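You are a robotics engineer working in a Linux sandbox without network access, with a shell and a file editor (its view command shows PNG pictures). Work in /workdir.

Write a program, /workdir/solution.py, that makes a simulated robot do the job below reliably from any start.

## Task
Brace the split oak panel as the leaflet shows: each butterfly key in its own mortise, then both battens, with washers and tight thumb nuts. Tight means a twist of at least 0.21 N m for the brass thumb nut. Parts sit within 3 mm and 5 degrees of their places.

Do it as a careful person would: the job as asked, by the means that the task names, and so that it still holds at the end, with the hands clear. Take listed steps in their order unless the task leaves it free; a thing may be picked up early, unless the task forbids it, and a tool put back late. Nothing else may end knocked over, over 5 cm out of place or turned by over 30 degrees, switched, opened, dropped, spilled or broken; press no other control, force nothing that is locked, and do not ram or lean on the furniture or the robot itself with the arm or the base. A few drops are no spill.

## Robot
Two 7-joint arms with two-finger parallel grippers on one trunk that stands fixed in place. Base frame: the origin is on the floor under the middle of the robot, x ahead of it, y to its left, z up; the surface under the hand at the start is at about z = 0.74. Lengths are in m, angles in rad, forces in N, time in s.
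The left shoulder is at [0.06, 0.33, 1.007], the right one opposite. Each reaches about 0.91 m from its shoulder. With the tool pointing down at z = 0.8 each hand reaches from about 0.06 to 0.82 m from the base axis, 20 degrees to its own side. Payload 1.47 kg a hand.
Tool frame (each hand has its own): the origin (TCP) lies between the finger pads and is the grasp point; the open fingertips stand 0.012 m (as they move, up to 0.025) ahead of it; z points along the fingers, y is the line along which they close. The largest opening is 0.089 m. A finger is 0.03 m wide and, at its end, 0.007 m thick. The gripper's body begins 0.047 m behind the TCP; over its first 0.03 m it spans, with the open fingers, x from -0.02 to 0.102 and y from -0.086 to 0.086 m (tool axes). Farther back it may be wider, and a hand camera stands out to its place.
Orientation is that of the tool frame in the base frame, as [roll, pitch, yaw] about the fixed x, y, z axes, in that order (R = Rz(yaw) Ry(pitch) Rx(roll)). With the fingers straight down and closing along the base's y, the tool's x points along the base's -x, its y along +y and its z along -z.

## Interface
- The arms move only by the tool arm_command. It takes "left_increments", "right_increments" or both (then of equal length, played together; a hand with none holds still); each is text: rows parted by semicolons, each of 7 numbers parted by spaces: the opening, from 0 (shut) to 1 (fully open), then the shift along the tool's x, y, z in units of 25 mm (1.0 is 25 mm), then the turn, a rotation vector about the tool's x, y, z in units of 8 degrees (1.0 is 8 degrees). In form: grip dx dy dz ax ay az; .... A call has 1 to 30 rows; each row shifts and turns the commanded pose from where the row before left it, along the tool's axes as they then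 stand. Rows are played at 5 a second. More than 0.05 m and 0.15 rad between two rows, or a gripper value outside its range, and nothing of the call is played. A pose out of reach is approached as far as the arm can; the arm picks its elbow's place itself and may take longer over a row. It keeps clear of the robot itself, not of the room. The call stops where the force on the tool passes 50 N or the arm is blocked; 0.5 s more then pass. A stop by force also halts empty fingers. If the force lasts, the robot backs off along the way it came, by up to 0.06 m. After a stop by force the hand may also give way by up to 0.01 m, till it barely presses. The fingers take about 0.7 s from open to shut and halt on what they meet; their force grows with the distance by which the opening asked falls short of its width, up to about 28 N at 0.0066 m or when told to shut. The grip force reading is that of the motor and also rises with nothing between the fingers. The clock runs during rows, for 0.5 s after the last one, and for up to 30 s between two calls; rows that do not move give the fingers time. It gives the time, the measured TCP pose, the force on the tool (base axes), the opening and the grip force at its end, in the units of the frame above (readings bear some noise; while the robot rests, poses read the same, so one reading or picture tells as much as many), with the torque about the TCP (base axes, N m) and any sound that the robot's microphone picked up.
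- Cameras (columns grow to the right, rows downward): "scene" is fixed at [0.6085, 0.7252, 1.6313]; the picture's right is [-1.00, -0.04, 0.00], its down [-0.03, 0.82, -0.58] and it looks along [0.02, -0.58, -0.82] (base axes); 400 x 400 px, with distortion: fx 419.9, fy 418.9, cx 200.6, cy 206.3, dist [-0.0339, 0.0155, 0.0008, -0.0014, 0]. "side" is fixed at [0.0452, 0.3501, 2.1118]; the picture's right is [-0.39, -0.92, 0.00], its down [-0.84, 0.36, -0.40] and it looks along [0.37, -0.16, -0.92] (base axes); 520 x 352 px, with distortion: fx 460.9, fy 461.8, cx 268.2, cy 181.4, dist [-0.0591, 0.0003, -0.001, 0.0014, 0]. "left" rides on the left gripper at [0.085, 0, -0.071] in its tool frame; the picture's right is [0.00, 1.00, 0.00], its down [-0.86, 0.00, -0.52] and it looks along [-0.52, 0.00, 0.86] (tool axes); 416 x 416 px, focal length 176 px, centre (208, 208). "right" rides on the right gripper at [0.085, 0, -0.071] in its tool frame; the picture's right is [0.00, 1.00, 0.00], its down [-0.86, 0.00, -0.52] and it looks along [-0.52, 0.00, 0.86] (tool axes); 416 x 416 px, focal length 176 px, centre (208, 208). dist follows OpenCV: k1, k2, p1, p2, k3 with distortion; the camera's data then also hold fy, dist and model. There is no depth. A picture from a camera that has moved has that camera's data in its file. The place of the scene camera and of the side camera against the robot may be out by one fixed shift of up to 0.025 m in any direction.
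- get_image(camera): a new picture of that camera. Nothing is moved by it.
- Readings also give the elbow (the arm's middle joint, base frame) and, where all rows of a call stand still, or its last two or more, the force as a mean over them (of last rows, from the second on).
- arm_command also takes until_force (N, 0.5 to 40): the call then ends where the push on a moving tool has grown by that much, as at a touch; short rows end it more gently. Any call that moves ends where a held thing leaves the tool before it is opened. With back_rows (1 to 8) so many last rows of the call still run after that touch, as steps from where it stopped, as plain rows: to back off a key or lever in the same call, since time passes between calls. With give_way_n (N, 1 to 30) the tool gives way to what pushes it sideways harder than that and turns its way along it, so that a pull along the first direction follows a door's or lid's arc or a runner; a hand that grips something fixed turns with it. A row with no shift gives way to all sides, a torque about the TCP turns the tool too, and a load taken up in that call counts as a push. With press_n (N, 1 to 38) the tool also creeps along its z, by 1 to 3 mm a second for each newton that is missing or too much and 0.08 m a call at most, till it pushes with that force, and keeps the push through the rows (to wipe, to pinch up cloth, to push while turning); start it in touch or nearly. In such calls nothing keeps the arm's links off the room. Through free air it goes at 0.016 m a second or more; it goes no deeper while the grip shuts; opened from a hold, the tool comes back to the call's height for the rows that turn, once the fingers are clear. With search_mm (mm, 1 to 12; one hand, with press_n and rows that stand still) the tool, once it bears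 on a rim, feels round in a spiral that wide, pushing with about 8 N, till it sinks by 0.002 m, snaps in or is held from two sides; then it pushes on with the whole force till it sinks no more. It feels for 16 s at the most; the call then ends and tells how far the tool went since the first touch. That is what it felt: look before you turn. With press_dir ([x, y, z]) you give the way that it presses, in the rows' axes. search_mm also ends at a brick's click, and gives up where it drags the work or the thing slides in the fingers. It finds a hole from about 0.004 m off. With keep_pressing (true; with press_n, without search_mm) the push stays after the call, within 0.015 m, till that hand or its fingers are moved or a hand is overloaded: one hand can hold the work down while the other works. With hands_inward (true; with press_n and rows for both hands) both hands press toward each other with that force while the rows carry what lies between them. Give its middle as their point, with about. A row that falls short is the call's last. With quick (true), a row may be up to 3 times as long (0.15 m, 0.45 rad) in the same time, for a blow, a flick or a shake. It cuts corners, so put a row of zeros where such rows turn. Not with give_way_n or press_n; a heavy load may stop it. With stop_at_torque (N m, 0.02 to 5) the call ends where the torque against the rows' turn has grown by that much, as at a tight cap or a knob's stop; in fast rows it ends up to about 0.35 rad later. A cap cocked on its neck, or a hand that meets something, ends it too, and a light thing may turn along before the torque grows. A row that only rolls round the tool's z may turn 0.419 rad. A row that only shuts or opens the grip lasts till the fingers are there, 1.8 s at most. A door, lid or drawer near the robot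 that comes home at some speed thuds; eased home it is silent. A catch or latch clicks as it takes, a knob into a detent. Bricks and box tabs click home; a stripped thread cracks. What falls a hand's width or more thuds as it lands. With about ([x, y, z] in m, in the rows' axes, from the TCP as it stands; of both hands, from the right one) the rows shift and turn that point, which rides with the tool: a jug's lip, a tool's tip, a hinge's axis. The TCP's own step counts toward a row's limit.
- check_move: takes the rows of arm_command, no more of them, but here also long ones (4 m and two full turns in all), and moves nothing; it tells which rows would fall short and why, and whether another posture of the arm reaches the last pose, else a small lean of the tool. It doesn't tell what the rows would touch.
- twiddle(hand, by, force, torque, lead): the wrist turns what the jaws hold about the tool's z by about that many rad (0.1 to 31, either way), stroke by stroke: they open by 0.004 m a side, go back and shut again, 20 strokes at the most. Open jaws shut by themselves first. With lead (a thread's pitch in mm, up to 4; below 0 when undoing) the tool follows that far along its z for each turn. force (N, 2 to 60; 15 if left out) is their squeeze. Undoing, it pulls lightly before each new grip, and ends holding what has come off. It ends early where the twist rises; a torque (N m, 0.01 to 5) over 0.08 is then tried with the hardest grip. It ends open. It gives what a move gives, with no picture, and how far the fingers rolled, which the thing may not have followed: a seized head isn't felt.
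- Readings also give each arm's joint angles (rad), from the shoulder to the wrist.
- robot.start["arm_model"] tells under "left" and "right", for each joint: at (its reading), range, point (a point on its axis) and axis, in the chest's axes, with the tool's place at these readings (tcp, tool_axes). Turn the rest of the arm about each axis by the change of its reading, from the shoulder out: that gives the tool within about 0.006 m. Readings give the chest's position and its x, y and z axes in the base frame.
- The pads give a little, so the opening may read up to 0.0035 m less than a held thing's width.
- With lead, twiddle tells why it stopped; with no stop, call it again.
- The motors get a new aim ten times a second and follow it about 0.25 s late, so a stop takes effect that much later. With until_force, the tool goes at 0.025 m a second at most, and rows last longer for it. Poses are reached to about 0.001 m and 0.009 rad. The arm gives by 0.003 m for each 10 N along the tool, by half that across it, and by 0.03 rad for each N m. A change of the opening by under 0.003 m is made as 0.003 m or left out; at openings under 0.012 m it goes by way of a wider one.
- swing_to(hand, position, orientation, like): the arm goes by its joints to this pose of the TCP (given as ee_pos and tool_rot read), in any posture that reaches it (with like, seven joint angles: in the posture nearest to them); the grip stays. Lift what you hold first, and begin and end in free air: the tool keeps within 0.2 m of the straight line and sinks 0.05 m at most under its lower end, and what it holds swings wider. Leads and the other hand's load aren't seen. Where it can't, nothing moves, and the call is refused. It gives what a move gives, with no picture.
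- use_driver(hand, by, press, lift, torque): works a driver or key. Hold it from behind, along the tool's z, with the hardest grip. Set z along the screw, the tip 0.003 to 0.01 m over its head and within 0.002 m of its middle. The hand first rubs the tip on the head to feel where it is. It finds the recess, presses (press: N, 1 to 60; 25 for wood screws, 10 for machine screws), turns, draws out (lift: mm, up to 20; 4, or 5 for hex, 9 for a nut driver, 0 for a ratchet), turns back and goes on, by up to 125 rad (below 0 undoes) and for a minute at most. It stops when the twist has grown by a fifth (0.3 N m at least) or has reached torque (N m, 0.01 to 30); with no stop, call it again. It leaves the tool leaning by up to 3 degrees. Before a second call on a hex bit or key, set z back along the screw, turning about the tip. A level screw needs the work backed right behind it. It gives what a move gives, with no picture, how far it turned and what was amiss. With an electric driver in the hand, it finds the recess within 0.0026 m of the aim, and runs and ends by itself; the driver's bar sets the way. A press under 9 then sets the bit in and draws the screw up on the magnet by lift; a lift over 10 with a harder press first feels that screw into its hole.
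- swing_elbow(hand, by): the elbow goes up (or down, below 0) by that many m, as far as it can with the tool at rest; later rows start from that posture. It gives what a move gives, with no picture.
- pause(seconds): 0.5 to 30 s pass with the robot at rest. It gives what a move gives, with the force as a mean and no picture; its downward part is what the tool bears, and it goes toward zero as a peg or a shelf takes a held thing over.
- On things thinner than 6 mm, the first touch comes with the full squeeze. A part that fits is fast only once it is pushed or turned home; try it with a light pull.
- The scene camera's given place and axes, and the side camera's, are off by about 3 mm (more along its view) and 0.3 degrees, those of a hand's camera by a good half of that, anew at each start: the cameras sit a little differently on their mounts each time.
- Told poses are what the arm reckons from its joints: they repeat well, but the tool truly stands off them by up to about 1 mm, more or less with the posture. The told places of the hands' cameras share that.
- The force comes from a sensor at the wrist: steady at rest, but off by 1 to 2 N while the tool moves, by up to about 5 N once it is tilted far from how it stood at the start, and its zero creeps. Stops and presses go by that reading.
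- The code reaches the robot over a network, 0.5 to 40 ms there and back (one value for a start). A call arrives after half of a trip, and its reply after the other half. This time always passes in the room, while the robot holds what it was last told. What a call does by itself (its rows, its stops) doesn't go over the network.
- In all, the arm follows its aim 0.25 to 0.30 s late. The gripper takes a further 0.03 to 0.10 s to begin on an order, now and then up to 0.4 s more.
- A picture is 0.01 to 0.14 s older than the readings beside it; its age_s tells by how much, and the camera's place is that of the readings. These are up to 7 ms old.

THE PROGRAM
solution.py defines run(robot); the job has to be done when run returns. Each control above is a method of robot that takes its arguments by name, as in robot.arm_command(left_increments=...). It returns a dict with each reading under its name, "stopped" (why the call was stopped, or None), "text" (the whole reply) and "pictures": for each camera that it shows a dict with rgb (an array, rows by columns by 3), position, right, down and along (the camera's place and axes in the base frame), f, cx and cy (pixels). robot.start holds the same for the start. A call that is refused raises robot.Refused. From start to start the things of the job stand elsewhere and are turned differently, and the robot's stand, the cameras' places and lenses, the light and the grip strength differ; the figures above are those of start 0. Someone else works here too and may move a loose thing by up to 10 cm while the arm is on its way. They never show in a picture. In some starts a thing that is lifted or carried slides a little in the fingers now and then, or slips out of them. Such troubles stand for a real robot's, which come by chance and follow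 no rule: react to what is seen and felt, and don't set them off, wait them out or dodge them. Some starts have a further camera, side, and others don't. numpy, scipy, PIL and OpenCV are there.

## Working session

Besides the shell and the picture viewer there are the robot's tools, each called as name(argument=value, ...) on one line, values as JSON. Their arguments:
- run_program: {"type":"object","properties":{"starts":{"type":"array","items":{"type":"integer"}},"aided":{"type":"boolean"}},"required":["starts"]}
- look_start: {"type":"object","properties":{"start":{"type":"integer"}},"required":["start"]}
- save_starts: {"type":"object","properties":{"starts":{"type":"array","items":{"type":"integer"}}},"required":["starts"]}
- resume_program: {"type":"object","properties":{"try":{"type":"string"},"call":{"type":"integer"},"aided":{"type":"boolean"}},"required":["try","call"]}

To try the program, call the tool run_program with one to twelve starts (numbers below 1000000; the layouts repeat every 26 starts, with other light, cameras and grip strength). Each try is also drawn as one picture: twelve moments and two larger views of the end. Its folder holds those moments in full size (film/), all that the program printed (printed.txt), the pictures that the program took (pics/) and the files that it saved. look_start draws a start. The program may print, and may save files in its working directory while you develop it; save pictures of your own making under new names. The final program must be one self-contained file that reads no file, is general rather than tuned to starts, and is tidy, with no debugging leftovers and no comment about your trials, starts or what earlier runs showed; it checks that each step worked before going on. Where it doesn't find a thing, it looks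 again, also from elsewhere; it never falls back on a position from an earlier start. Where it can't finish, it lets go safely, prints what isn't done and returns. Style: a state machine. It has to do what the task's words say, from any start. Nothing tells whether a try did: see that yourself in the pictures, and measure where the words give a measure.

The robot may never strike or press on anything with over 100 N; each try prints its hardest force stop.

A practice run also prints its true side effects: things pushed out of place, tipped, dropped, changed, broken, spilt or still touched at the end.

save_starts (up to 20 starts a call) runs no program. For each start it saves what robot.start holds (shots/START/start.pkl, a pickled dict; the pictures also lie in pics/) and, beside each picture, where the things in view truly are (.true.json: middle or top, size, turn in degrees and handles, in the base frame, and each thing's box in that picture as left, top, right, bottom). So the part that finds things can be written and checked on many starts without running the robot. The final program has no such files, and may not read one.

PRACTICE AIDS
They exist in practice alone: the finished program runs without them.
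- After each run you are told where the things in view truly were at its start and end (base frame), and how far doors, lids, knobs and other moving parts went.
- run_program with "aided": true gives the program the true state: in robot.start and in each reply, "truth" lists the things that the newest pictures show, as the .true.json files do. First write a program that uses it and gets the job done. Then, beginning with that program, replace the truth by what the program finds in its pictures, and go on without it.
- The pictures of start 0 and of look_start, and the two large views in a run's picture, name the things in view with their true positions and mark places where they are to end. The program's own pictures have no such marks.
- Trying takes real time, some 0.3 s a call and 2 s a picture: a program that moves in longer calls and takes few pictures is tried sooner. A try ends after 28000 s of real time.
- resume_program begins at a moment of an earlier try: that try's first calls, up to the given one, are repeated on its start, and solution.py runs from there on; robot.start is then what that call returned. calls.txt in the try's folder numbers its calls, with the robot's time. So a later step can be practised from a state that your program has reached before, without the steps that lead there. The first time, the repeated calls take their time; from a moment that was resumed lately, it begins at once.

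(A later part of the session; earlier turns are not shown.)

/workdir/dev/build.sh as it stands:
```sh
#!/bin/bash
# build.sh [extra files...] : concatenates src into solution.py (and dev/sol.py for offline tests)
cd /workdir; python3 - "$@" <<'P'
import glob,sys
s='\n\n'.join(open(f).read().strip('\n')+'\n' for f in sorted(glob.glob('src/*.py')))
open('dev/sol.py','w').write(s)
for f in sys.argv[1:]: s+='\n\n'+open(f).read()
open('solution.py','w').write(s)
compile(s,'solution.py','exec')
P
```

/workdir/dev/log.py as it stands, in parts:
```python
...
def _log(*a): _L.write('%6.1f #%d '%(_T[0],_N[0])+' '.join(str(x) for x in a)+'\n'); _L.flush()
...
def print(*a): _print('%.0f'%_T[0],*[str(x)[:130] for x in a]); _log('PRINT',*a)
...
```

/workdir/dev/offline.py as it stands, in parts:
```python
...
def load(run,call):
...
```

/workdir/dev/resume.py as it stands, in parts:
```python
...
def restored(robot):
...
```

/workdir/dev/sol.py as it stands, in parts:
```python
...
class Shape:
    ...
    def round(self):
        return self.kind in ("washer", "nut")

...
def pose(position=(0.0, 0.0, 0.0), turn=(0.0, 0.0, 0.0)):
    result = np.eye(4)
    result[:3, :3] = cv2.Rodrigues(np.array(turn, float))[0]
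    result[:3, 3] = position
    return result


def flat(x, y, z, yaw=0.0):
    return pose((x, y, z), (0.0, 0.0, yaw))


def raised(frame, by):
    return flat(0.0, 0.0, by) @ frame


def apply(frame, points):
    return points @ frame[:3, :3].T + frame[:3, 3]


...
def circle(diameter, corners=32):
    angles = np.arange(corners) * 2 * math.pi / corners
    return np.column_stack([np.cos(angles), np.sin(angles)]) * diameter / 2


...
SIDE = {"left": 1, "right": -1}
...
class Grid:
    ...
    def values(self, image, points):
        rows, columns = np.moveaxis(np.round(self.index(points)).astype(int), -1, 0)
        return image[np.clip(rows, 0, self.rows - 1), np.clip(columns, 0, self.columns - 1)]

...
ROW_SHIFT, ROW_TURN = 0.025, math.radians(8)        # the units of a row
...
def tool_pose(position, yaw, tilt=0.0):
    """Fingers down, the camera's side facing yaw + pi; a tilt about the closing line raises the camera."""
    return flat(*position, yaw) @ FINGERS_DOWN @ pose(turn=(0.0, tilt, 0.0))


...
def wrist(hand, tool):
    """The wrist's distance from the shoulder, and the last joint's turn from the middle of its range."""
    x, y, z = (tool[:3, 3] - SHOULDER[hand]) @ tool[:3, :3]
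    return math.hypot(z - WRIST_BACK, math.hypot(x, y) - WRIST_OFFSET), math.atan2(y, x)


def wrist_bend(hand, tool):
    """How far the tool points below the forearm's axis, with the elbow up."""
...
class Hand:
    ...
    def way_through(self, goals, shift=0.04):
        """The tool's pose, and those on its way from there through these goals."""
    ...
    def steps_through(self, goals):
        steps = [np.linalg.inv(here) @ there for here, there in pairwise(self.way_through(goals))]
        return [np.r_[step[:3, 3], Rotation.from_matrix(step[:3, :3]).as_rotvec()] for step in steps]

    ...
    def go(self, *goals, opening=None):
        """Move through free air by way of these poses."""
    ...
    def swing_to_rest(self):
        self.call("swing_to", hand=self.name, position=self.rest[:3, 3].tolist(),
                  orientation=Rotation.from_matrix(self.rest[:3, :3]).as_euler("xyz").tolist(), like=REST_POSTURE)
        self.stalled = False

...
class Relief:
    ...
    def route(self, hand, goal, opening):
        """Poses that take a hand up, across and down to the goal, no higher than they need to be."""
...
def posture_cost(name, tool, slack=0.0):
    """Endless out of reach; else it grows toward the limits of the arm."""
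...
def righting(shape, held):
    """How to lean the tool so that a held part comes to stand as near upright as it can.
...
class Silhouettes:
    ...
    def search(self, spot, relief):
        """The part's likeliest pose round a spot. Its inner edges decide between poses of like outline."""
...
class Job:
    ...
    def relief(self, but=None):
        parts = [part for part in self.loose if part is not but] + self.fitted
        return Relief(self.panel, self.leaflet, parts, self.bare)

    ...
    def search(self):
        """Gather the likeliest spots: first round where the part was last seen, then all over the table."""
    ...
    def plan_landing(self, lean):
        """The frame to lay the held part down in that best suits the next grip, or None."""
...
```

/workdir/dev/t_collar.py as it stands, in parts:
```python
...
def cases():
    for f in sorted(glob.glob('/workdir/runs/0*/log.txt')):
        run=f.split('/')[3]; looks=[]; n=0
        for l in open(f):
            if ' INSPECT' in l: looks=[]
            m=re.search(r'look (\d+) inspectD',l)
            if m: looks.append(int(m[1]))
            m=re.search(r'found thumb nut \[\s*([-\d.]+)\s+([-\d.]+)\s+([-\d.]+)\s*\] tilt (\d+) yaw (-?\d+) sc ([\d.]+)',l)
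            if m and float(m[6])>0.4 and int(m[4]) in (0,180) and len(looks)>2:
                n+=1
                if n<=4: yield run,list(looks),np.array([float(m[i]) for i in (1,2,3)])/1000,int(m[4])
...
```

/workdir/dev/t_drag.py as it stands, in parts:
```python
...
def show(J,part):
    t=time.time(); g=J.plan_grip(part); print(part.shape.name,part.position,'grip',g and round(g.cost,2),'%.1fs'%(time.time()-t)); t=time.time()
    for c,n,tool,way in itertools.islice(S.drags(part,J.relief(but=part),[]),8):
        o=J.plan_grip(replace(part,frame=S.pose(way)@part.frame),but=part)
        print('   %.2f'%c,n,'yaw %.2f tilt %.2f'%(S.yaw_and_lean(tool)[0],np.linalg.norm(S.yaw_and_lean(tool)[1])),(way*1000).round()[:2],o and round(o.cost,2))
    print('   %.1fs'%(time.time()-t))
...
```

View /workdir/v/show.png

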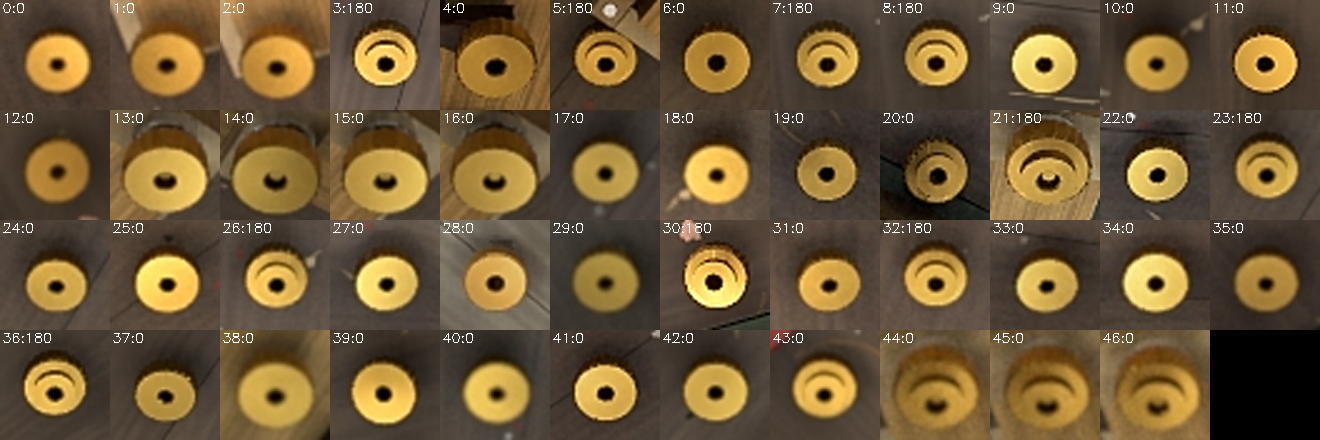

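```bash
cd /workdir; grep -E "MISS|landing" runs/031_start165/log.txt | cut -c1-330 | head -24; echo; grep -H MISS runs/0{21,27,28,30,31}*/log.txt | grep -v "left the tool" | grep -v start165 | sed 's#runs/##; s#/log.txt##' | cut -c1-260; echo; grep -h "landing" runs/0{17,19,21,27,28,30,31}*/log.txt | wc -l
```

```text
 145.2 #85   MISS left at [455.7 174.6 863.8] goal [571.1 263.3 846.1] miss 0.147 0.63 span 0.448 turn -1.46 [0.01, 0.0, 0.36, 2.36, -0.0, 0.78, -0.59] | stopped in row 6 (left hand): the held thing left the tool; the commanded pose is now the measured one
 188.5 #108   MISS left at [534.1 235.8 863.3] goal [571.1 263.3 845.9] miss 0.049 0.18 span 0.448 turn -1.46 [0.18, 0.18, 0.02, 2.14, 0.0, 0.83, -1.22] | stopped in row 9 (left hand): the held thing left the tool; the commanded pose is now the measured one
 239.0 #135   landing lean [-0.0, 0.95, 0.0] small key [340.  200.  752.5] tilt 0 yaw 60 sc 0.00
 245.2 #136   MISS right at [361.7 197.5 826.1] goal [327.9 207.  784.2] miss 0.055 0.55 span 0.575 turn -1.90 [1.51, 0.82, -0.3, 1.43, -0.58, 1.21, 1.58] | 
 305.8 #164   landing lean [-0.0, 1.0, 0.0] small key [340.  200.  771.2] tilt 173 yaw 150 sc 0.00
 362.3 #189   landing lean [-0.0, 1.0, 0.0] small key [260. -80. 765.] tilt 7 yaw -150 sc 0.00
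 415.6 #213   landing lean [0.0, 1.0, 0.0] small key [260. -80. 764.] tilt 7 yaw -60 sc 0.00
 420.6 #216   MISS left at [257.4 -94.1 792.8] goal [243.1 -89.7 783.7] miss 0.017 0.88 span 0.460 turn 2.01 [1.22, 0.5, 0.12, 1.92, -0.53, 1.15, 1.56] | 
 487.8 #248   landing lean [-0.0, 1.0, 0.0] small key [ 260.  -100.   770.6] tilt 173 yaw -60 sc 0.00
 492.4 #251   MISS left at [ 254.6 -104.9  793.9] goal [ 242.4 -110.2  783.7] miss 0.017 1.60 span 0.480 turn 2.01 [1.41, 0.55, -0.11, 1.83, -0.35, 1.18, 0.64] | 
 559.4 #283   landing lean [0.0, 1.0, 0.0] small key [ 260.  -100.   764.7] tilt 7 yaw -60 sc 0.00
 562.1 #284   MISS left at [ 255.7 -107.8  794. ] goal [ 242.5 -110.1  783.7] miss 0.017 1.59 span 0.480 turn 2.01 [1.35, 0.56, -0.05, 1.8, -0.34, 1.2, 0.66] | stopped in row 7 (left hand): the held thing left the tool; the commanded pose is now the measured one
 618.8 #314   landing lean [0.0, 1.0, 0.0] small key [ 260.  -100.   764.7] tilt 7 yaw -60 sc 0.00
 623.6 #317   MISS left at [ 261.4 -108.1  793.6] goal [ 242.8 -109.9  783.7] miss 0.021 1.30 span 0.480 turn 2.01 [1.1, 0.57, 0.25, 1.8, -0.55, 1.25, 1.1] | 
 688.3 #347   landing lean [-0.0, 1.0, 0.0] small key [ 260.  -100.   770.5] tilt 173 yaw -60 sc 0.00
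 693.0 #350   MISS left at [ 254.8 -104.6  794.2] goal [ 241.9 -110.4  783.7] miss 0.018 1.62 span 0.480 turn 2.01 [1.03, 0.57, 0.33, 1.81, -0.56, 1.27, 0.77] | 
 758.8 #381   landing lean [-0.0, 1.0, 0.0] small key [ 260.  -100.   764.6] tilt 7 yaw -60 sc 0.00
 763.5 #384   MISS left at [ 255.1 -107.3  794.5] goal [ 243.1 -109.8  783.6] miss 0.016 1.60 span 0.480 turn 2.01 [1.34, 0.55, -0.03, 1.82, -0.39, 1.2, 0.67] | 
 828.9 #415   landing lean [-0.0, 1.0, 0.0] small key [ 260.  -100.   770.8] tilt 173 yaw -60 sc 0.00
 833.5 #418   MISS left at [ 253.5 -103.3  794.5] goal [ 242.2 -110.3  783.7] miss 0.017 1.52 span 0.480 turn 2.01 [1.4, 0.55, -0.09, 1.83, -0.36, 1.19, 0.75] | 
 900.3 #451   landing lean [-0.0, 1.0, 0.0] small key [ 260.  -100.   764.8] tilt 7 yaw -60 sc 0.00
 904.9 #454   MISS left at [ 253.9 -105.6  794.3] goal [ 242.4 -110.2  783.7] miss 0.016 1.49 span 0.480 turn 2.01 [1.05, 0.57, 0.3, 1.8, -0.54, 1.26, 0.91] | 
 970.7 #485   landing lean [0.0, 1.0, 0.0] small key [ 260.  -100.   770.1] tilt 173 yaw -60 sc 0.00
 975.4 #488   MISS left at [ 254.3 -104.   794.7] goal [ 241.4 -110.7  783.6] miss 0.018 1.60 span 0.481 turn 2.01 [1.04, 0.57, 0.32, 1.81, -0.56, 1.27, 0.8] | 

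021_start106: 250.7 #144   MISS left at [516.  198.1 858.4] goal [562.1 262.2 840.6] miss 0.081 0.48 span 0.438 turn -1.43 [-0.46, 1.4, 1.66, 1.6, 1.75, -1.66, -3.06] | 
021_start113: 217.6 #144   MISS left at [ 831.9  401.2 1145.5] goal [877.8 411.9 820.9] miss 0.328 1.95 span 0.623 turn 0.31 [-0.06, 0.86, -0.1, 0.5, 0.09, 1.19, 2.11] | 
021_start113: 220.0 #146   MISS left at [ 831.5  400.  1150.1] goal [877.8 411.9 820.9] miss 0.333 1.95 span 0.623 turn 0.31 [-0.07, 0.91, -0.1, 0.4, 0.09, 1.24, 2.12] | 
021_start113: 222.6 #148   MISS left at [ 832.9  398.1 1150. ] goal [877.8 411.9 820.9] miss 0.332 1.95 span 0.623 turn 0.31 [-0.07, 0.93, -0.1, 0.35, 0.09, 1.25, 2.12] | 
021_start113: 225.2 #150   MISS left at [ 833.4  397.1 1149.4] goal [877.8 411.9 820.9] miss 0.332 1.95 span 0.623 turn 0.31 [-0.06, 0.91, -0.1, 0.39, 0.09, 1.24, 2.12] | 
021_start113: 227.7 #152   MISS left at [ 834.   395.7 1149.2] goal [877.8 411.9 820.9] miss 0.332 1.95 span 0.623 turn 0.31 [-0.06, 0.91, -0.09, 0.4, 0.08, 1.23, 2.13] | 
021_start113: 230.3 #154   MISS left at [ 834.2  394.7 1149.8] goal [877.8 411.9 820.9] miss 0.332 1.95 span 0.623 turn 0.31 [-0.06, 0.91, -0.09, 0.4, 0.08, 1.23, 2.13] | 
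021_start113: 232.9 #156   MISS left at [ 834.   393.3 1150.3] goal [877.8 411.9 820.9] miss 0.333 1.95 span 0.623 turn 0.31 [-0.06, 0.92, -0.09, 0.37, 0.08, 1.24, 2.13] | 
021_start113: 235.8 #158   MISS left at [ 835.6  391.3 1148.6] goal [877.8 411.9 820.9] miss 0.331 1.95 span 0.623 turn 0.31 [-0.06, 0.9, -0.06, 0.43, 0.04, 1.21, 2.14] | 
021_start113: 238.5 #160   MISS left at [ 836.2  389.4 1148.7] goal [877.8 411.9 820.9] miss 0.331 1.95 span 0.623 turn 0.31 [-0.06, 0.9, -0.05, 0.42, 0.04, 1.21, 2.14] | 
021_start113: 241.4 #162   MISS left at [ 837.   388.3 1148.2] goal [877.8 411.9 820.9] miss 0.331 1.95 span 0.623 turn 0.31 [-0.06, 0.9, -0.05, 0.42, 0.04, 1.21, 2.15] | 
021_start113: 244.2 #164   MISS left at [ 837.5  387.6 1146.9] goal [877.8 411.9 820.9] miss 0.329 1.95 span 0.623 turn 0.31 [-0.06, 0.95, -0.04, 0.34, 0.03, 1.24, 2.15] | 
021_start113: 247.1 #166   MISS left at [ 838.4  385.6 1147. ] goal [877.8 411.9 820.9] miss 0.330 1.95 span 0.623 turn 0.31 [-0.06, 0.92, -0.04, 0.4, 0.03, 1.21, 2.15] | 
021_start113: 250.0 #168   MISS left at [ 838.8  384.6 1148.2] goal [877.8 411.9 820.9] miss 0.331 1.95 span 0.623 turn 0.31 [-0.05, 0.88, -0.04, 0.46, 0.02, 1.18, 2.15] | 
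021_start113: 253.2 #170   MISS left at [ 838.4  383.2 1148.3] goal [877.8 411.9 820.9] miss 0.331 1.95 span 0.623 turn 0.31 [-0.05, 0.88, -0.04, 0.46, 0.02, 1.18, 2.16] | 
021_start113: 256.5 #172   MISS left at [ 839.7  381.5 1148.4] goal [877.8 411.9 820.9] miss 0.331 1.95 span 0.623 turn 0.31 [-0.05, 0.9, -0.04, 0.42, 0.02, 1.19, 2.16] | 
021_start113: 259.6 #174   MISS left at [ 839.4  380.  1148.8] goal [877.8 411.9 820.9] miss 0.332 1.95 span 0.623 turn 0.31 [-0.05, 0.91, -0.04, 0.41, 0.02, 1.2, 2.16] | 
021_start113: 262.9 #176   MISS left at [ 840.   379.2 1148.9] goal [877.8 411.9 820.9] miss 0.332 1.95 span 0.623 turn 0.31 [-0.05, 0.92, -0.04, 0.4, 0.02, 1.2, 2.16] | 
021_start113: 266.2 #178   MISS left at [ 840.3  378.4 1148.6] goal [877.8 411.9 820.9] miss 0.332 1.95 span 0.623 turn 0.31 [-0.05, 0.92, -0.04, 0.4, 0.01, 1.2, 2.17] | 
021_start113: 269.5 #180   MISS left at [ 840.   377.1 1149.7] goal [877.8 411.9 820.9] miss 0.333 1.95 span 0.623 turn 0.31 [-0.04, 0.92, -0.04, 0.4, 0.01, 1.2, 2.17] | 
021_start113: 272.9 #182   MISS left at [ 840.2  375.5 1149.3] goal [877.8 411.9 820.9] miss 0.333 1.95 span 0.623 turn 0.31 [-0.04, 0.91, -0.04, 0.4, 0.01, 1.2, 2.17] | 
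021_start113: 276.1 #184   MISS left at [ 840.4  375.  1149.5] goal [877.8 411.9 820.9] miss 0.333 1.95 span 0.623 turn 0.31 [-0.04, 0.92, -0.04, 0.4, 0.01, 1.2, 2.17] | 
021_start113: 279.6 #186   MISS left at [ 840.6  373.5 1149.4] goal [877.8 411.9 820.9] miss 0.333 1.95 span 0.623 turn 0.31 [-0.04, 0.95, -0.04, 0.34, 0.01, 1.23, 2.17] | 
021_start113: 283.1 #188   MISS left at [ 840.5  371.8 1151. ] goal [877.8 411.9 820.9] miss 0.335 1.95 span 0.623 turn 0.31 [-0.04, 0.93, -0.04, 0.37, 0.01, 1.22, 2.18] | 
021_start113: 286.7 #190   MISS left at [ 840.7  371.1 1151.9] goal [877.8 411.9 820.9] miss 0.336 1.95 span 0.623 turn 0.31 [-0.04, 0.92, -0.04, 0.39, 0.01, 1.2, 2.18] | 
021_start113: 290.3 #192   MISS left at [ 840.9  369.9 1151.8] goal [877.8 411.9 820.9] miss 0.336 1.96 span 0.623 turn 0.31 [-0.03, 0.92, -0.04, 0.39, 0.01, 1.2, 2.18] | 
021_start113: 294.2 #195   MISS left at [ 796.4  371.3 1173.4] goal [ 360.  540. 1047.] miss 0.485 2.12 span 0.408 turn -0.61 [-0.05, 1.08, 0.01, -0.05, -0.03, 1.53, 2.02] | 
028_start139: 208.6 #138   MISS left at [834.2 627.1 788.1] goal [846.5 641.3 822.7] miss 0.039 0.14 span 0.619 turn 0.75 [-0.3, 1.18, -0.1, 1.03, 0.25, 0.22, 0.7] | stops so far: 1 stopped in row 15 (left hand): the arm was blocked (hand on something outside)
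028_start139: 274.1 #173   MISS left at [863.1 630.5 828.9] goal [854.2 650.7 822.7] miss 0.023 0.07 span 0.630 turn 2.20 [-0.19, 1.25, -0.28, 0.89, 0.56, 0.19, 1.86] | stops so far: 2 stopped in row 2 (left hand): the arm was blocked (hand on something outsid
028_start139: 344.1 #211   MISS left at [866.4 629.6 830.2] goal [856.9 650.7 822.7] miss 0.024 0.06 span 0.632 turn 2.20 [-0.22, 1.26, -0.25, 0.85, 0.43, 0.23, 1.96] | stops so far: 3 stopped in row 2 (left hand): the arm was blocked (hand on something outsid
028_start139: 357.7 #219   MISS left at [810.1 659.8 835.4] goal [813.1 654.7 834.3] miss 0.006 1.15 span 0.618 turn 0.75 [-0.3, 1.08, -0.19, 1.04, 0.3, 0.43, 1.74] | stops so far: 4, the hardest at 50 N stopped in row 6 (left hand): the force on the tool pass
028_start139: 405.4 #243   MISS left at [793.6 671.5 784.1] goal [823.9 649.5 822.7] miss 0.054 0.08 span 0.602 turn -0.75 [-0.5, 1.1, 0.05, 1.26, -0.33, -0.01, -0.44] | stops so far: 5, the hardest at 50 N stopped in row 15 (left hand): the arm was blocked (h
028_start139: 409.1 #247   MISS left at [794.  658.8 823.2] goal [792.5 656.2 814.9] miss 0.009 0.01 span 0.578 turn -0.69 [-0.48, 1.0, 0.04, 1.33, -0.33, 0.02, -0.43] | stops so far: 5, the hardest at 50 N
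028_start139: 456.0 #271   MISS left at [857.9 633.2 826. ] goal [851.  649.9 822.7] miss 0.018 0.05 span 0.627 turn 2.20 [-0.16, 1.25, -0.36, 0.91, 0.65, 0.22, 1.84] | stops so far: 6, the hardest at 50 N stopped in row 2 (left hand): the arm was blocked (han
028_start139: 478.9 #284   MISS left at [811.5 657.2 840.5] goal [813.2 654.1 834.3] miss 0.007 0.69 span 0.618 turn -2.20 [-0.61, 1.08, 0.32, 1.05, -0.48, 0.43, -1.27] | stops so far: 7, the hardest at 56 N stopped in row 9 (left hand): the force on the tool 
028_start139: 526.8 #309   MISS left at [792.8 672.8 786.1] goal [821.5 649.6 822.7] miss 0.052 0.07 span 0.599 turn -0.75 [-0.59, 1.12, 0.15, 1.21, -0.7, 0.05, -0.17] | stops so far: 8, the hardest at 56 N stopped in row 15 (left hand): the arm was blocked (h
028_start139: 570.5 #334   MISS left at [832.5 632.4 838.6] goal [822.4 655.  834.3] miss 0.025 0.07 span 0.627 turn 2.20 [-0.17, 1.15, -0.38, 0.94, 0.5, 0.49, 1.96] | stops so far: 9, the hardest at 56 N stopped in row 2 (left hand): the arm was blocked (hand
028_start139: 583.4 #340   MISS left at [873.2 630.4 830.5] goal [863.2 651.  822.7] miss 0.024 0.06 span 0.638 turn 2.20 [-0.18, 1.34, -0.38, 0.74, 0.57, 0.29, 1.94] | stops so far: 10, the hardest at 56 N stopped in row 2 (left hand): the arm was blocked (ha
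028_start139: 635.4 #368   MISS left at [838.5 648.1 801.4] goal [845.4 650.2 822.7] miss 0.022 0.05 span 0.622 turn 0.75 [-0.27, 1.22, -0.18, 0.97, 0.4, 0.22, 0.52] | stops so far: 11, the hardest at 154 N stopped in row 2 (left hand): the force on the tool p
028_start139: 704.8 #406   MISS left at [803.6 675.6 837.7] goal [816.  654.7 834.3] miss 0.025 0.74 span 0.621 turn 0.75 [-0.36, 1.05, -0.12, 1.09, 0.26, 0.36, 1.3] | stops so far: 12, the hardest at 154 N stopped in row 9 (left hand): the force on the tool p
028_start139: 718.0 #412   MISS left at [869.4 630.3 830.1] goal [859.8 650.7 822.7] miss 0.024 0.07 span 0.635 turn 2.20 [-0.2, 1.29, -0.3, 0.8, 0.5, 0.25, 1.93] | stops so far: 13, the hardest at 154 N stopped in row 2 (left hand): the arm was blocked (hand 
028_start139: 833.2 #472   MISS left at [829.  660.5 823.6] goal [833.5 650.1 822.7] miss 0.011 0.01 span 0.611 turn 2.20 [-0.12, 1.21, -0.48, 1.0, 1.0, 0.28, 1.62] | stops so far: 13, the hardest at 154 N

192
```

```bash
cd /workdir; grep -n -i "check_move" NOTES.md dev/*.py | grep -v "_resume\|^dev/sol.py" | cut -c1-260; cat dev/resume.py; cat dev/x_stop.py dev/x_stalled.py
```

```text
dev/e2.py:4:        r = robot.check_move(left_increments=b.txt(b.rows('left', np.array(q), 1.0, 0.2, 0.5)))
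#!/usr/bin/env python3
# resume.py RUN CALL [STATE] [extra.py]: builds solution.py that takes up the job from a state dump
import sys,glob,base64,subprocess,zlib,gzip
run,call=sys.argv[1],int(sys.argv[2])
f=(glob.glob(f'/workdir/runs/{run}/s_{call:04d}_{sys.argv[3] if len(sys.argv)>3 else 0}.pkl.gz') or sorted(glob.glob(f'/workdir/runs/{run}/s_{call:04d}_*.pkl.gz')))[-1]
state=sys.argv[3] if len(sys.argv)>3 else ''
import pickle; sys.path.insert(0,'/workdir/dev'); D=pickle.load(gzip.open(f,'rb'))
if D.get('odds') is None:
    import offline,cv2; D['odds']=cv2.imencode('.png',(offline.load(run,call).odds*200).astype('uint8'))[1]
blob=base64.b64encode(zlib.compress(pickle.dumps(D),9)).decode()
open('/workdir/dev/_resume.py','w').write(f'''
import base64 as _b64, zlib as _zl
def restored(robot):
    D=_pickle.loads(_zl.decompress(_b64.b64decode("{blob}")))
    shapes={{s.name:s for s in (*KEYS,BATTEN,WASHER,NUT)}}
    P=lambda p: p and Part(shapes[p[0]],p[1],0.9,p[2])
    for k,v in D['readings'].items(): robot.start.setdefault(k,v)
    J=Job(robot); _JOB[0]=J; _N[0]={call}
    J.panel,J.leaflet,J.bare=D['panel'],D['leaflet'],cv2.imdecode(D['bare'],0).astype(np.float32)/255
    J.loose=[P(p) for p in D['loose']]; J.odds=cv2.imdecode(D['odds'],0).astype(np.float32)/200
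    J.palette=Palette(); J.palette.counts={{k:v.astype(np.float32) for k,v in D['palette'].items()}}
    J.last_seen,J.leads,J.failed_grips,J.fit_tries=D['last_seen'],D['leads'],D['failed'],D['fit_tries']
    for p,d in zip(J.places,D['done']): p.done=d
    for n,(m,h,w,g,c) in D['hands'].items(): H=J.hands[n]; H.mount,H.held,H.held_width,H.grip,H.cast=m,P(h),w,g,c
    J.hand=J.hands[D['hand']]; J.part=P(D['part']); J.place=next((p for p in J.places if p.name==D['place']),None)
    return J,State[("{state}" or D['state']).upper()]
def run(robot):
    J,s=restored(robot); J.run(s)
''')
subprocess.run(['/workdir/dev/build.sh','dev/log.py','dev/_resume.py',*sys.argv[4:]],check=True)
print(f)
# dev only: finishes after the next part is in its place
_check=Job.check
def _last_check(J):
    _check(J); return State.FINISH
Job.check=_last_check
def run(robot):
    J,s=restored(robot); J.hand.stalled=True; J.run(s)
```

```bash
cd /workdir; grep -v "^ *$" runs/031_start165/calls.txt | sed -n '214,217p' | cut -c1-300
```

```text
214 419.1 s arm_command
215 419.9 s arm_command
216 420.6 s arm_command
217 423.6 s arm_command
```

```bash
cd /workdir; cat > dev/x_check.py <<'E'
def _try(hand, goals, show=True):
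    steps=hand.steps_through(goals)
    tools=hand.way_through(goals)
    k=max(1,math.ceil((len(tools)-1)/30)); pick=tools[::k]+([tools[-1]] if (len(tools)-1)%k else [])
    steps=[np.linalg.inv(a)@b for a,b in pairwise(pick)]
    steps=[np.r_[s[:3, 3], Rotation.from_matrix(s[:3, :3]).as_rotvec()] for s in steps][:30]
    rows = [[hand.grip, *np.divide(step[:3], ROW_SHIFT), *np.divide(step[3:], ROW_TURN)] for step in steps]
    text = ";".join(" ".join(f"{value:.5f}" for value in row) for row in rows)
    r=hand.robot.check_move(**{f"{hand.name}_increments": text})
    if show: _log('CHECK',len(rows),{k:str(v)[:600] for k,v in r.items()})
    return r
def run(robot):
    J,s=restored(robot); hand=J.hand; held=hand.held
    lean = righting(held.shape, held.frame)[1]
    frame=J.plan_landing(lean)
    goal=raised(frame @ np.linalg.inv(held.frame), 0.018)
    path=J.relief().route(hand, goal, hand.opening)
    _try(hand,path)
    _try(hand,[raised(hand.tool,0.05)])
    _try(hand,[flat(0.7,0,0)@hand.tool])
E
python3 dev/resume.py 031_start165 213 set_down dev/x_check.py
```

```text
/workdir/runs/031_start165/s_0213_set_down.pkl.gz
```

resume_program(try="031_start165", call=213, aided=true)

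```text
start 165: the program ran to its end; ended at 417 s after 3 calls; force stops 0; side effects: cr key0 is still touched; picture: runs/032_start165/film.png
truly, at the start (base frame, m): small butterfly key middle [0.402, 0.132, 0.751], turned 142.0 degrees; large butterfly key middle [0.551, 0.465, 0.751], turned -95.0 degrees; medium butterfly key middle [0.881, 0.413, 0.751], turned 32.0 degrees; extra large butterfly key middle [0.359, -0.122, 0.751], turned 16.0 degrees; pale batten middle [0.341, 0.313, 0.749], turned -67.0 degrees; pale batten middle [0.588, -0.086, 0.749], turned -86.0 degrees; thick white washer middle [0.704, 0.171, 0.744], turned 158.0 degrees; thick white washer middle [0.718, 0.377, 0.744], turned -109.0 degrees; thick white washer middle [0.578, -0.163, 0.744], turned -117.0 degrees; thick white washer middle [0.706, 0.109, 0.744], turned -91.0 degrees; brass thumb nut middle [0.609, 0.354, 0.748], turned 60.0 degrees; brass thumb nut middle [0.479, 0.477, 0.748], turned -83.0 degrees; brass thumb nut middle [0.718, 0.233, 0.748], turned 25.0 degrees; brass thumb nut middle [0.39, -0.001, 0.748], turned -94.0 degrees; gilt capital middle [0.384, -0.288, 0.748], turned -90.0 degrees; split oak panel middle [0.564, 0.125, 0.776], turned -90.0 degrees
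truly, at the end (base frame, m): small butterfly key middle [0.275, -0.101, 0.762], turned 125.0 degrees; large butterfly key middle [0.551, 0.465, 0.751], turned -95.0 degrees; medium butterfly key middle [0.881, 0.413, 0.751], turned 32.0 degrees; extra large butterfly key middle [0.564, -0.012, 0.772], turned 90.0 degrees; pale batten middle [0.341, 0.313, 0.749], turned -67.0 degrees; pale batten middle [0.588, -0.086, 0.749], turned -86.0 degrees; thick white washer middle [0.704, 0.171, 0.744], turned 158.0 degrees; thick white washer middle [0.718, 0.377, 0.744], turned -109.0 degrees; thick white washer middle [0.578, -0.163, 0.744], turned -117.0 degrees; thick white washer middle [0.706, 0.109, 0.744], turned -91.0 degrees; brass thumb nut middle [0.609, 0.354, 0.748], turned 60.0 degrees; brass thumb nut middle [0.479, 0.477, 0.748], turned -83.0 degrees; brass thumb nut middle [0.718, 0.233, 0.748], turned 25.0 degrees; brass thumb nut middle [0.39, -0.001, 0.748], turned -94.0 degrees; gilt capital middle [0.384, -0.288, 0.748], turned -90.0 degrees; gilt capital middle [0.444, -0.288, 0.748], turned -90.0 degrees
```

```bash
cd /workdir; cat runs/032_start165/log.txt | cut -c1-1500
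```

```text
   0.0 #213   landing lean [0.0, 1.0, 0.0] small key [260. -80. 764.] tilt 7 yaw -60 sc 0.00
   0.0 #213 CHECK 16 {'stopped': 'None', 'text': 'left hand would fall short: row 10, 11, 12, 13, 14, 15, 16 (row 10: the arm would meet the other arm; short by 0.002 m and 0.14 rad; no clear posture reaches the last pose from here; it does with the tool turned by [0.0, -0.209, -0.157] rad about the base axes)', 'left hand would fall short': 'row 10, 11, 12, 13, 14, 15, 16 (row 10: the arm would meet the other arm; short by 0.002 m and 0.14 rad; no clear posture reaches the last pose from here; it does with the tool turned by [0.0, -0.209, -0.157] rad about the base axes)', 'truth': "[{'name': 'small butterfly key', 'centre': [0.275, -0.101, 0.762], 'size': [0.021, 0.042, 0.022], 'yaw': 127.0, 'tilt': 90, 'foot_top_z': [0.752, 0.772]}, {'name': 'large butterfly key', 'centre': [0.551, 0.465, 0.751], 'size': [0.027, 0.064, 0.022], 'yaw': -95.0, 'tilt': 0, 'foot_top_z': [0.74, 0.762]}, {'name': 'medium butterfly key', 'centre': [0.881, 0.413, 0.751], 'size': [0.024, 0.053, 0.022], 'yaw': 32.0, 'tilt': 0, 'foot_top_z': [0.74, 0.762]}, {'name': 'extra large butterfly key', 'centre': [0.564, -0.012, 0.772], 'size': [0.03, 0.075, 0.022], 'yaw': 90.0, 'tilt': 0, 'foot_top_z': [0.", 'pictures': '{}'}
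   0.0 #213 CHECK 2 {'stopped': 'None', 'text': 'every row is in reach', 'every row is in reach': '', 'truth': "[{'name': 'small butterfly key', 'centre': [0.275, -0.101, 0.762], 'size': [0.021, 0.042, 0.022], 'yaw': 127.0, 'tilt': 90, 'foot_top_z': [0.752, 0.772]}, {'name': 'large butterfly key', 'centre': [0.551, 0.465, 0.751], 'size': [0.027, 0.064, 0.022], 'yaw': -95.0, 'tilt': 0, 'foot_top_z': [0.74, 0.762]}, {'name': 'medium butterfly key', 'centre': [0.881, 0.413, 0.751], 'size': [0.024, 0.053, 0.022], 'yaw': 32.0, 'tilt': 0, 'foot_top_z': [0.74, 0.762]}, {'name': 'extra large butterfly key', 'centre': [0.564, -0.012, 0.772], 'size': [0.03, 0.075, 0.022], 'yaw': 90.0, 'tilt': 0, 'foot_top_z': [0.", 'pictures': '{}'}
   0.0 #213 CHECK 18 {'stopped': 'None', 'text': 'left hand would fall short: row 6, 7, 8, 9, 10, 11, 12, 13, 14, 15, 16, 17, 18 (row 6: the arm is stretched; short by 0.015 m and 0.0 rad; no clear posture reaches the last pose from here)', 'left hand would fall short': 'row 6, 7, 8, 9, 10, 11, 12, 13, 14, 15, 16, 17, 18 (row 6: the arm is stretched; short by 0.015 m and 0.0 rad; no clear posture reaches the last pose from here)', 'truth': "[{'name': 'small butterfly key', 'centre': [0.275, -0.101, 0.762], 'size': [0.021, 0.042, 0.022], 'yaw': 126.0, 'tilt': 90, 'foot_top_z': [0.752, 0.772]}, {'name': 'large butterfly key', 'centre': [0.551, 0.465, 0.751], 'size': [0.027, 0.064, 0.022], 'yaw': -95.0, 'tilt': 0, 'foot_top_z': [0.74, 0.762]}, {'name': 'medium butterfly key', 'centre': [0.881, 0.413, 0.751], 'size': [0.024, 0.053, 0.022], 'yaw': 32.0, 'tilt': 0, 'foot_top_z': [0.74, 0.762]}, {'name': 'extra large butterfly key', 'centre': [0.564, -0.012, 0.772], 'size': [0.03, 0.075, 0.022], 'yaw': 90.0, 'tilt': 0, 'foot_top_z': [0.", 'pictures': '{}'}
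```

```bash
cd /workdir; cat > dev/x_probe.py <<'E'
def _try(hand, goals):
    tools=hand.way_through(goals)
    k=max(1,math.ceil((len(tools)-1)/29)); pick=tools[::k]+([tools[-1]] if (len(tools)-1)%k else [])
    steps=[np.linalg.inv(a)@b for a,b in pairwise(pick)]
    steps=[np.r_[s[:3, 3], Rotation.from_matrix(s[:3, :3]).as_rotvec()] for s in steps][:30]
    rows = [[hand.grip, *np.divide(step[:3], ROW_SHIFT), *np.divide(step[3:], ROW_TURN)] for step in steps]
    text = ";".join(" ".join(f"{value:.5f}" for value in row) for row in rows)
    return len(rows),hand.robot.check_move(**{f"{hand.name}_increments": text})['text']
def run(robot):
    J=Job(robot); _JOB[0]=J
    for h in J.hands.values(): h.swing_to_rest()
    rng=np.random.default_rng(0); out=[]
    for name in ('left','right'):
        hand=J.hands[name]; hand.go(tool_pose((0.42,SIDE[name]*0.1,0.9),math.pi))
        n=0
        while n<300:
            p=np.array([rng.uniform(0.18,0.5),SIDE[name]*rng.uniform(-0.35,0.45),rng.uniform(0.77,0.88)])
            tool=tool_pose(p,rng.uniform(0,6.28),rng.choice([0,0.3,0.6,0.8,1.0,1.0,-0.45]))
            if rng.random()<0.2: tool=tool_pose(p,rng.uniform(0,6.28))@pose(turn=(rng.uniform(-.8,.8),0,0))
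            if posture_cost(name,tool)==math.inf: continue
            n+=1
            try: k,t=_try(hand,[raised(tool,0.03),tool])
            except robot.Refused as e: k,t=0,'REFUSED '+str(e)
            out.append((name,tool,k,t))
        hand.go(hand.rest); hand.swing_to_rest()
    _pickle.dump(out,open('probe.pkl','wb'))
E
dev/build.sh dev/log.py dev/x_probe.py
```

```text
(no output)
```

run_program(starts=[0], aided=true)

```text
start 0: the program ran to its end; ended at 23 s after 608 calls; force stops 0; side effects: none; picture: runs/033_start0/film.png
truly, at the start (base frame, m): small butterfly key middle [0.676, -0.12, 0.751], turned 33.0 degrees; large butterfly key middle [0.588, 0.475, 0.751], turned 107.0 degrees; medium butterfly key middle [0.717, 0.44, 0.751], turned -26.0 degrees; extra large butterfly key middle [0.366, -0.072, 0.751], turned -153.0 degrees; pale batten middle [0.453, 0.373, 0.749], turned 107.0 degrees; pale batten middle [0.439, 0.124, 0.749], turned -165.0 degrees; thick white washer middle [0.809, 0.463, 0.744], turned -173.0 degrees; thick white washer middle [0.764, 0.165, 0.744], turned -23.0 degrees; thick white washer middle [0.615, -0.175, 0.744], turned 152.0 degrees; thick white washer middle [0.446, -0.086, 0.744], turned -118.0 degrees; brass thumb nut middle [0.661, 0.475, 0.748], turned -14.0 degrees; brass thumb nut middle [0.63, 0.406, 0.748], turned -35.0 degrees; brass thumb nut middle [0.548, -0.091, 0.748], turned -169.0 degrees; brass thumb nut middle [0.748, -0.2, 0.748], turned -20.0 degrees; gilt capital middle [0.434, -0.288, 0.748], turned -90.0 degrees; split oak panel middle [0.614, 0.125, 0.776], turned -90.0 degrees
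truly, at the end (base frame, m): small butterfly key middle [0.676, -0.12, 0.751], turned 33.0 degrees; large butterfly key middle [0.588, 0.475, 0.751], turned 107.0 degrees; medium butterfly key middle [0.717, 0.44, 0.751], turned -26.0 degrees; extra large butterfly key middle [0.366, -0.072, 0.751], turned -153.0 degrees; pale batten middle [0.453, 0.373, 0.749], turned 107.0 degrees; pale batten middle [0.439, 0.124, 0.749], turned -165.0 degrees; thick white washer middle [0.809, 0.463, 0.744], turned -173.0 degrees; thick white washer middle [0.764, 0.165, 0.744], turned -23.0 degrees; thick white washer middle [0.615, -0.175, 0.744], turned 152.0 degrees; thick white washer middle [0.446, -0.086, 0.744], turned -118.0 degrees; brass thumb nut middle [0.661, 0.475, 0.748], turned -14.0 degrees; brass thumb nut middle [0.63, 0.406, 0.748], turned -35.0 degrees; brass thumb nut middle [0.548, -0.091, 0.748], turned -169.0 degrees; brass thumb nut middle [0.748, -0.2, 0.748], turned -20.0 degrees; gilt gable middle [0.399, -0.55, 0.767], turned -90.0 degrees; red column middle [0.464, -0.41, 0.79], turned -90.0 degrees
```

```bash
cd /workdir/dev; cat > t_probe.py <<'E'
import pickle,re,collections,numpy as np,sol as S
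np.set_printoptions(precision=3,suppress=True,linewidth=200)
D=pickle.load(open('../runs/033_start0/probe.pkl','rb'))
C=collections.Counter(); rows=[]
for name,tool,k,t in D:
    m=re.search(r'row ([\d, ]+) \(row \d+: ([^;]*);',t)
    last=bool(m) and int(m[1].split(',')[-1])==k
    why=m[2] if m else t[:30]
    C[(why,last)]+=1
    w=S.apply(tool,np.array([0,0,-S.WRIST_BACK]))*[1,S.SIDE[name],1]
    rows.append((why,last,w,np.linalg.norm(w-[0.06,-0.33,1.007]),S.wrist(name,tool),S.wrist_bend(name,tool),tool[:3,3]*[1,S.SIDE[name],1]))
for c in C.most_common(): print(c)
import cv2
im=np.full((700,1100,3),255,np.uint8)
for why,last,w,d,wr,b,p in rows:
    col=(0,160,0) if not last else (0,0,255) if 'other arm' in why else (255,0,0) if 'meet' in why else (0,0,0)
    cv2.circle(im,(int((0.6-w[1])*1000),int((0.68-w[0])*1000)),4,col,-1)
for y in (-.33,.33): cv2.circle(im,(int((0.6-y)*1000),620),12,(0,0,0),2)
cv2.imwrite('/workdir/v/show.png',im)
for r in sorted([r for r in rows if r[1]],key=lambda r:(r[0],r[3])): print(r[0][:40],r[2],'%.3f'%r[3],np.array(r[4]),'%.2f'%r[5])
print(sorted(round(r[3],3) for r in rows if not r[1])[:20])
E
python3 t_probe.py
```

```text
(('every row is in reach', False), 579)
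(('the arm would meet the other arm', True), 12)
(('the arm would meet the other arm', False), 7)
(("the arm would meet the robot's body", True), 2)
the arm would meet the other arm [ 0.094 -0.334  0.995] 0.036 [0.59  1.545] 0.40
the arm would meet the other arm [ 0.037 -0.36   0.97 ] 0.053 [ 0.618 -1.901] 0.85
the arm would meet the other arm [ 0.121 -0.311  1.044] 0.074 [ 0.569 -1.188] 0.78
the arm would meet the other arm [ 0.1   -0.287  1.057] 0.077 [ 0.545 -1.641] 0.78
the arm would meet the other arm [ 0.148 -0.326  1.012] 0.088 [0.595 1.879] 0.78
the arm would meet the other arm [ 0.147 -0.333  0.992] 0.088 [ 0.594 -1.456] 0.49
the arm would meet the other arm [ 0.153 -0.348  1.006] 0.095 [ 0.618 -2.43 ] 1.24
the arm would meet the other arm [ 0.129 -0.259  0.998] 0.100 [0.521 0.857] 1.02
the arm would meet the other arm [ 0.13  -0.266  0.955] 0.108 [0.527 1.648] 0.47
the arm would meet the other arm [ 0.143 -0.197  1.03 ] 0.159 [ 0.465 -1.047] 0.05
the arm would meet the other arm [ 0.164 -0.232  1.107] 0.174 [0.514 2.123] 1.25
the arm would meet the other arm [ 0.271 -0.228  1.112] 0.257 [0.532 1.563] 0.94
the arm would meet the robot's body [ 0.227 -0.288  1.015] 0.172 [0.564 0.17 ] 0.83
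the arm would meet the robot's body [0.154 0.13  0.907] 0.480 [0.177 2.569] 0.90
[np.float64(0.084), np.float64(0.133), np.float64(0.148), np.float64(0.15), np.float64(0.155), np.float64(0.157), np.float64(0.158), np.float64(0.175), np.float64(0.178), np.float64(0.18), np.float64(0.183), np.float64(0.184), np.float64(0.185), np.float64(0.186), np.float64(0.188), np.float64(0.197), np.float64(0.199), np.float64(0.202), np.float64(0.211), np.float64(0.211)]
```

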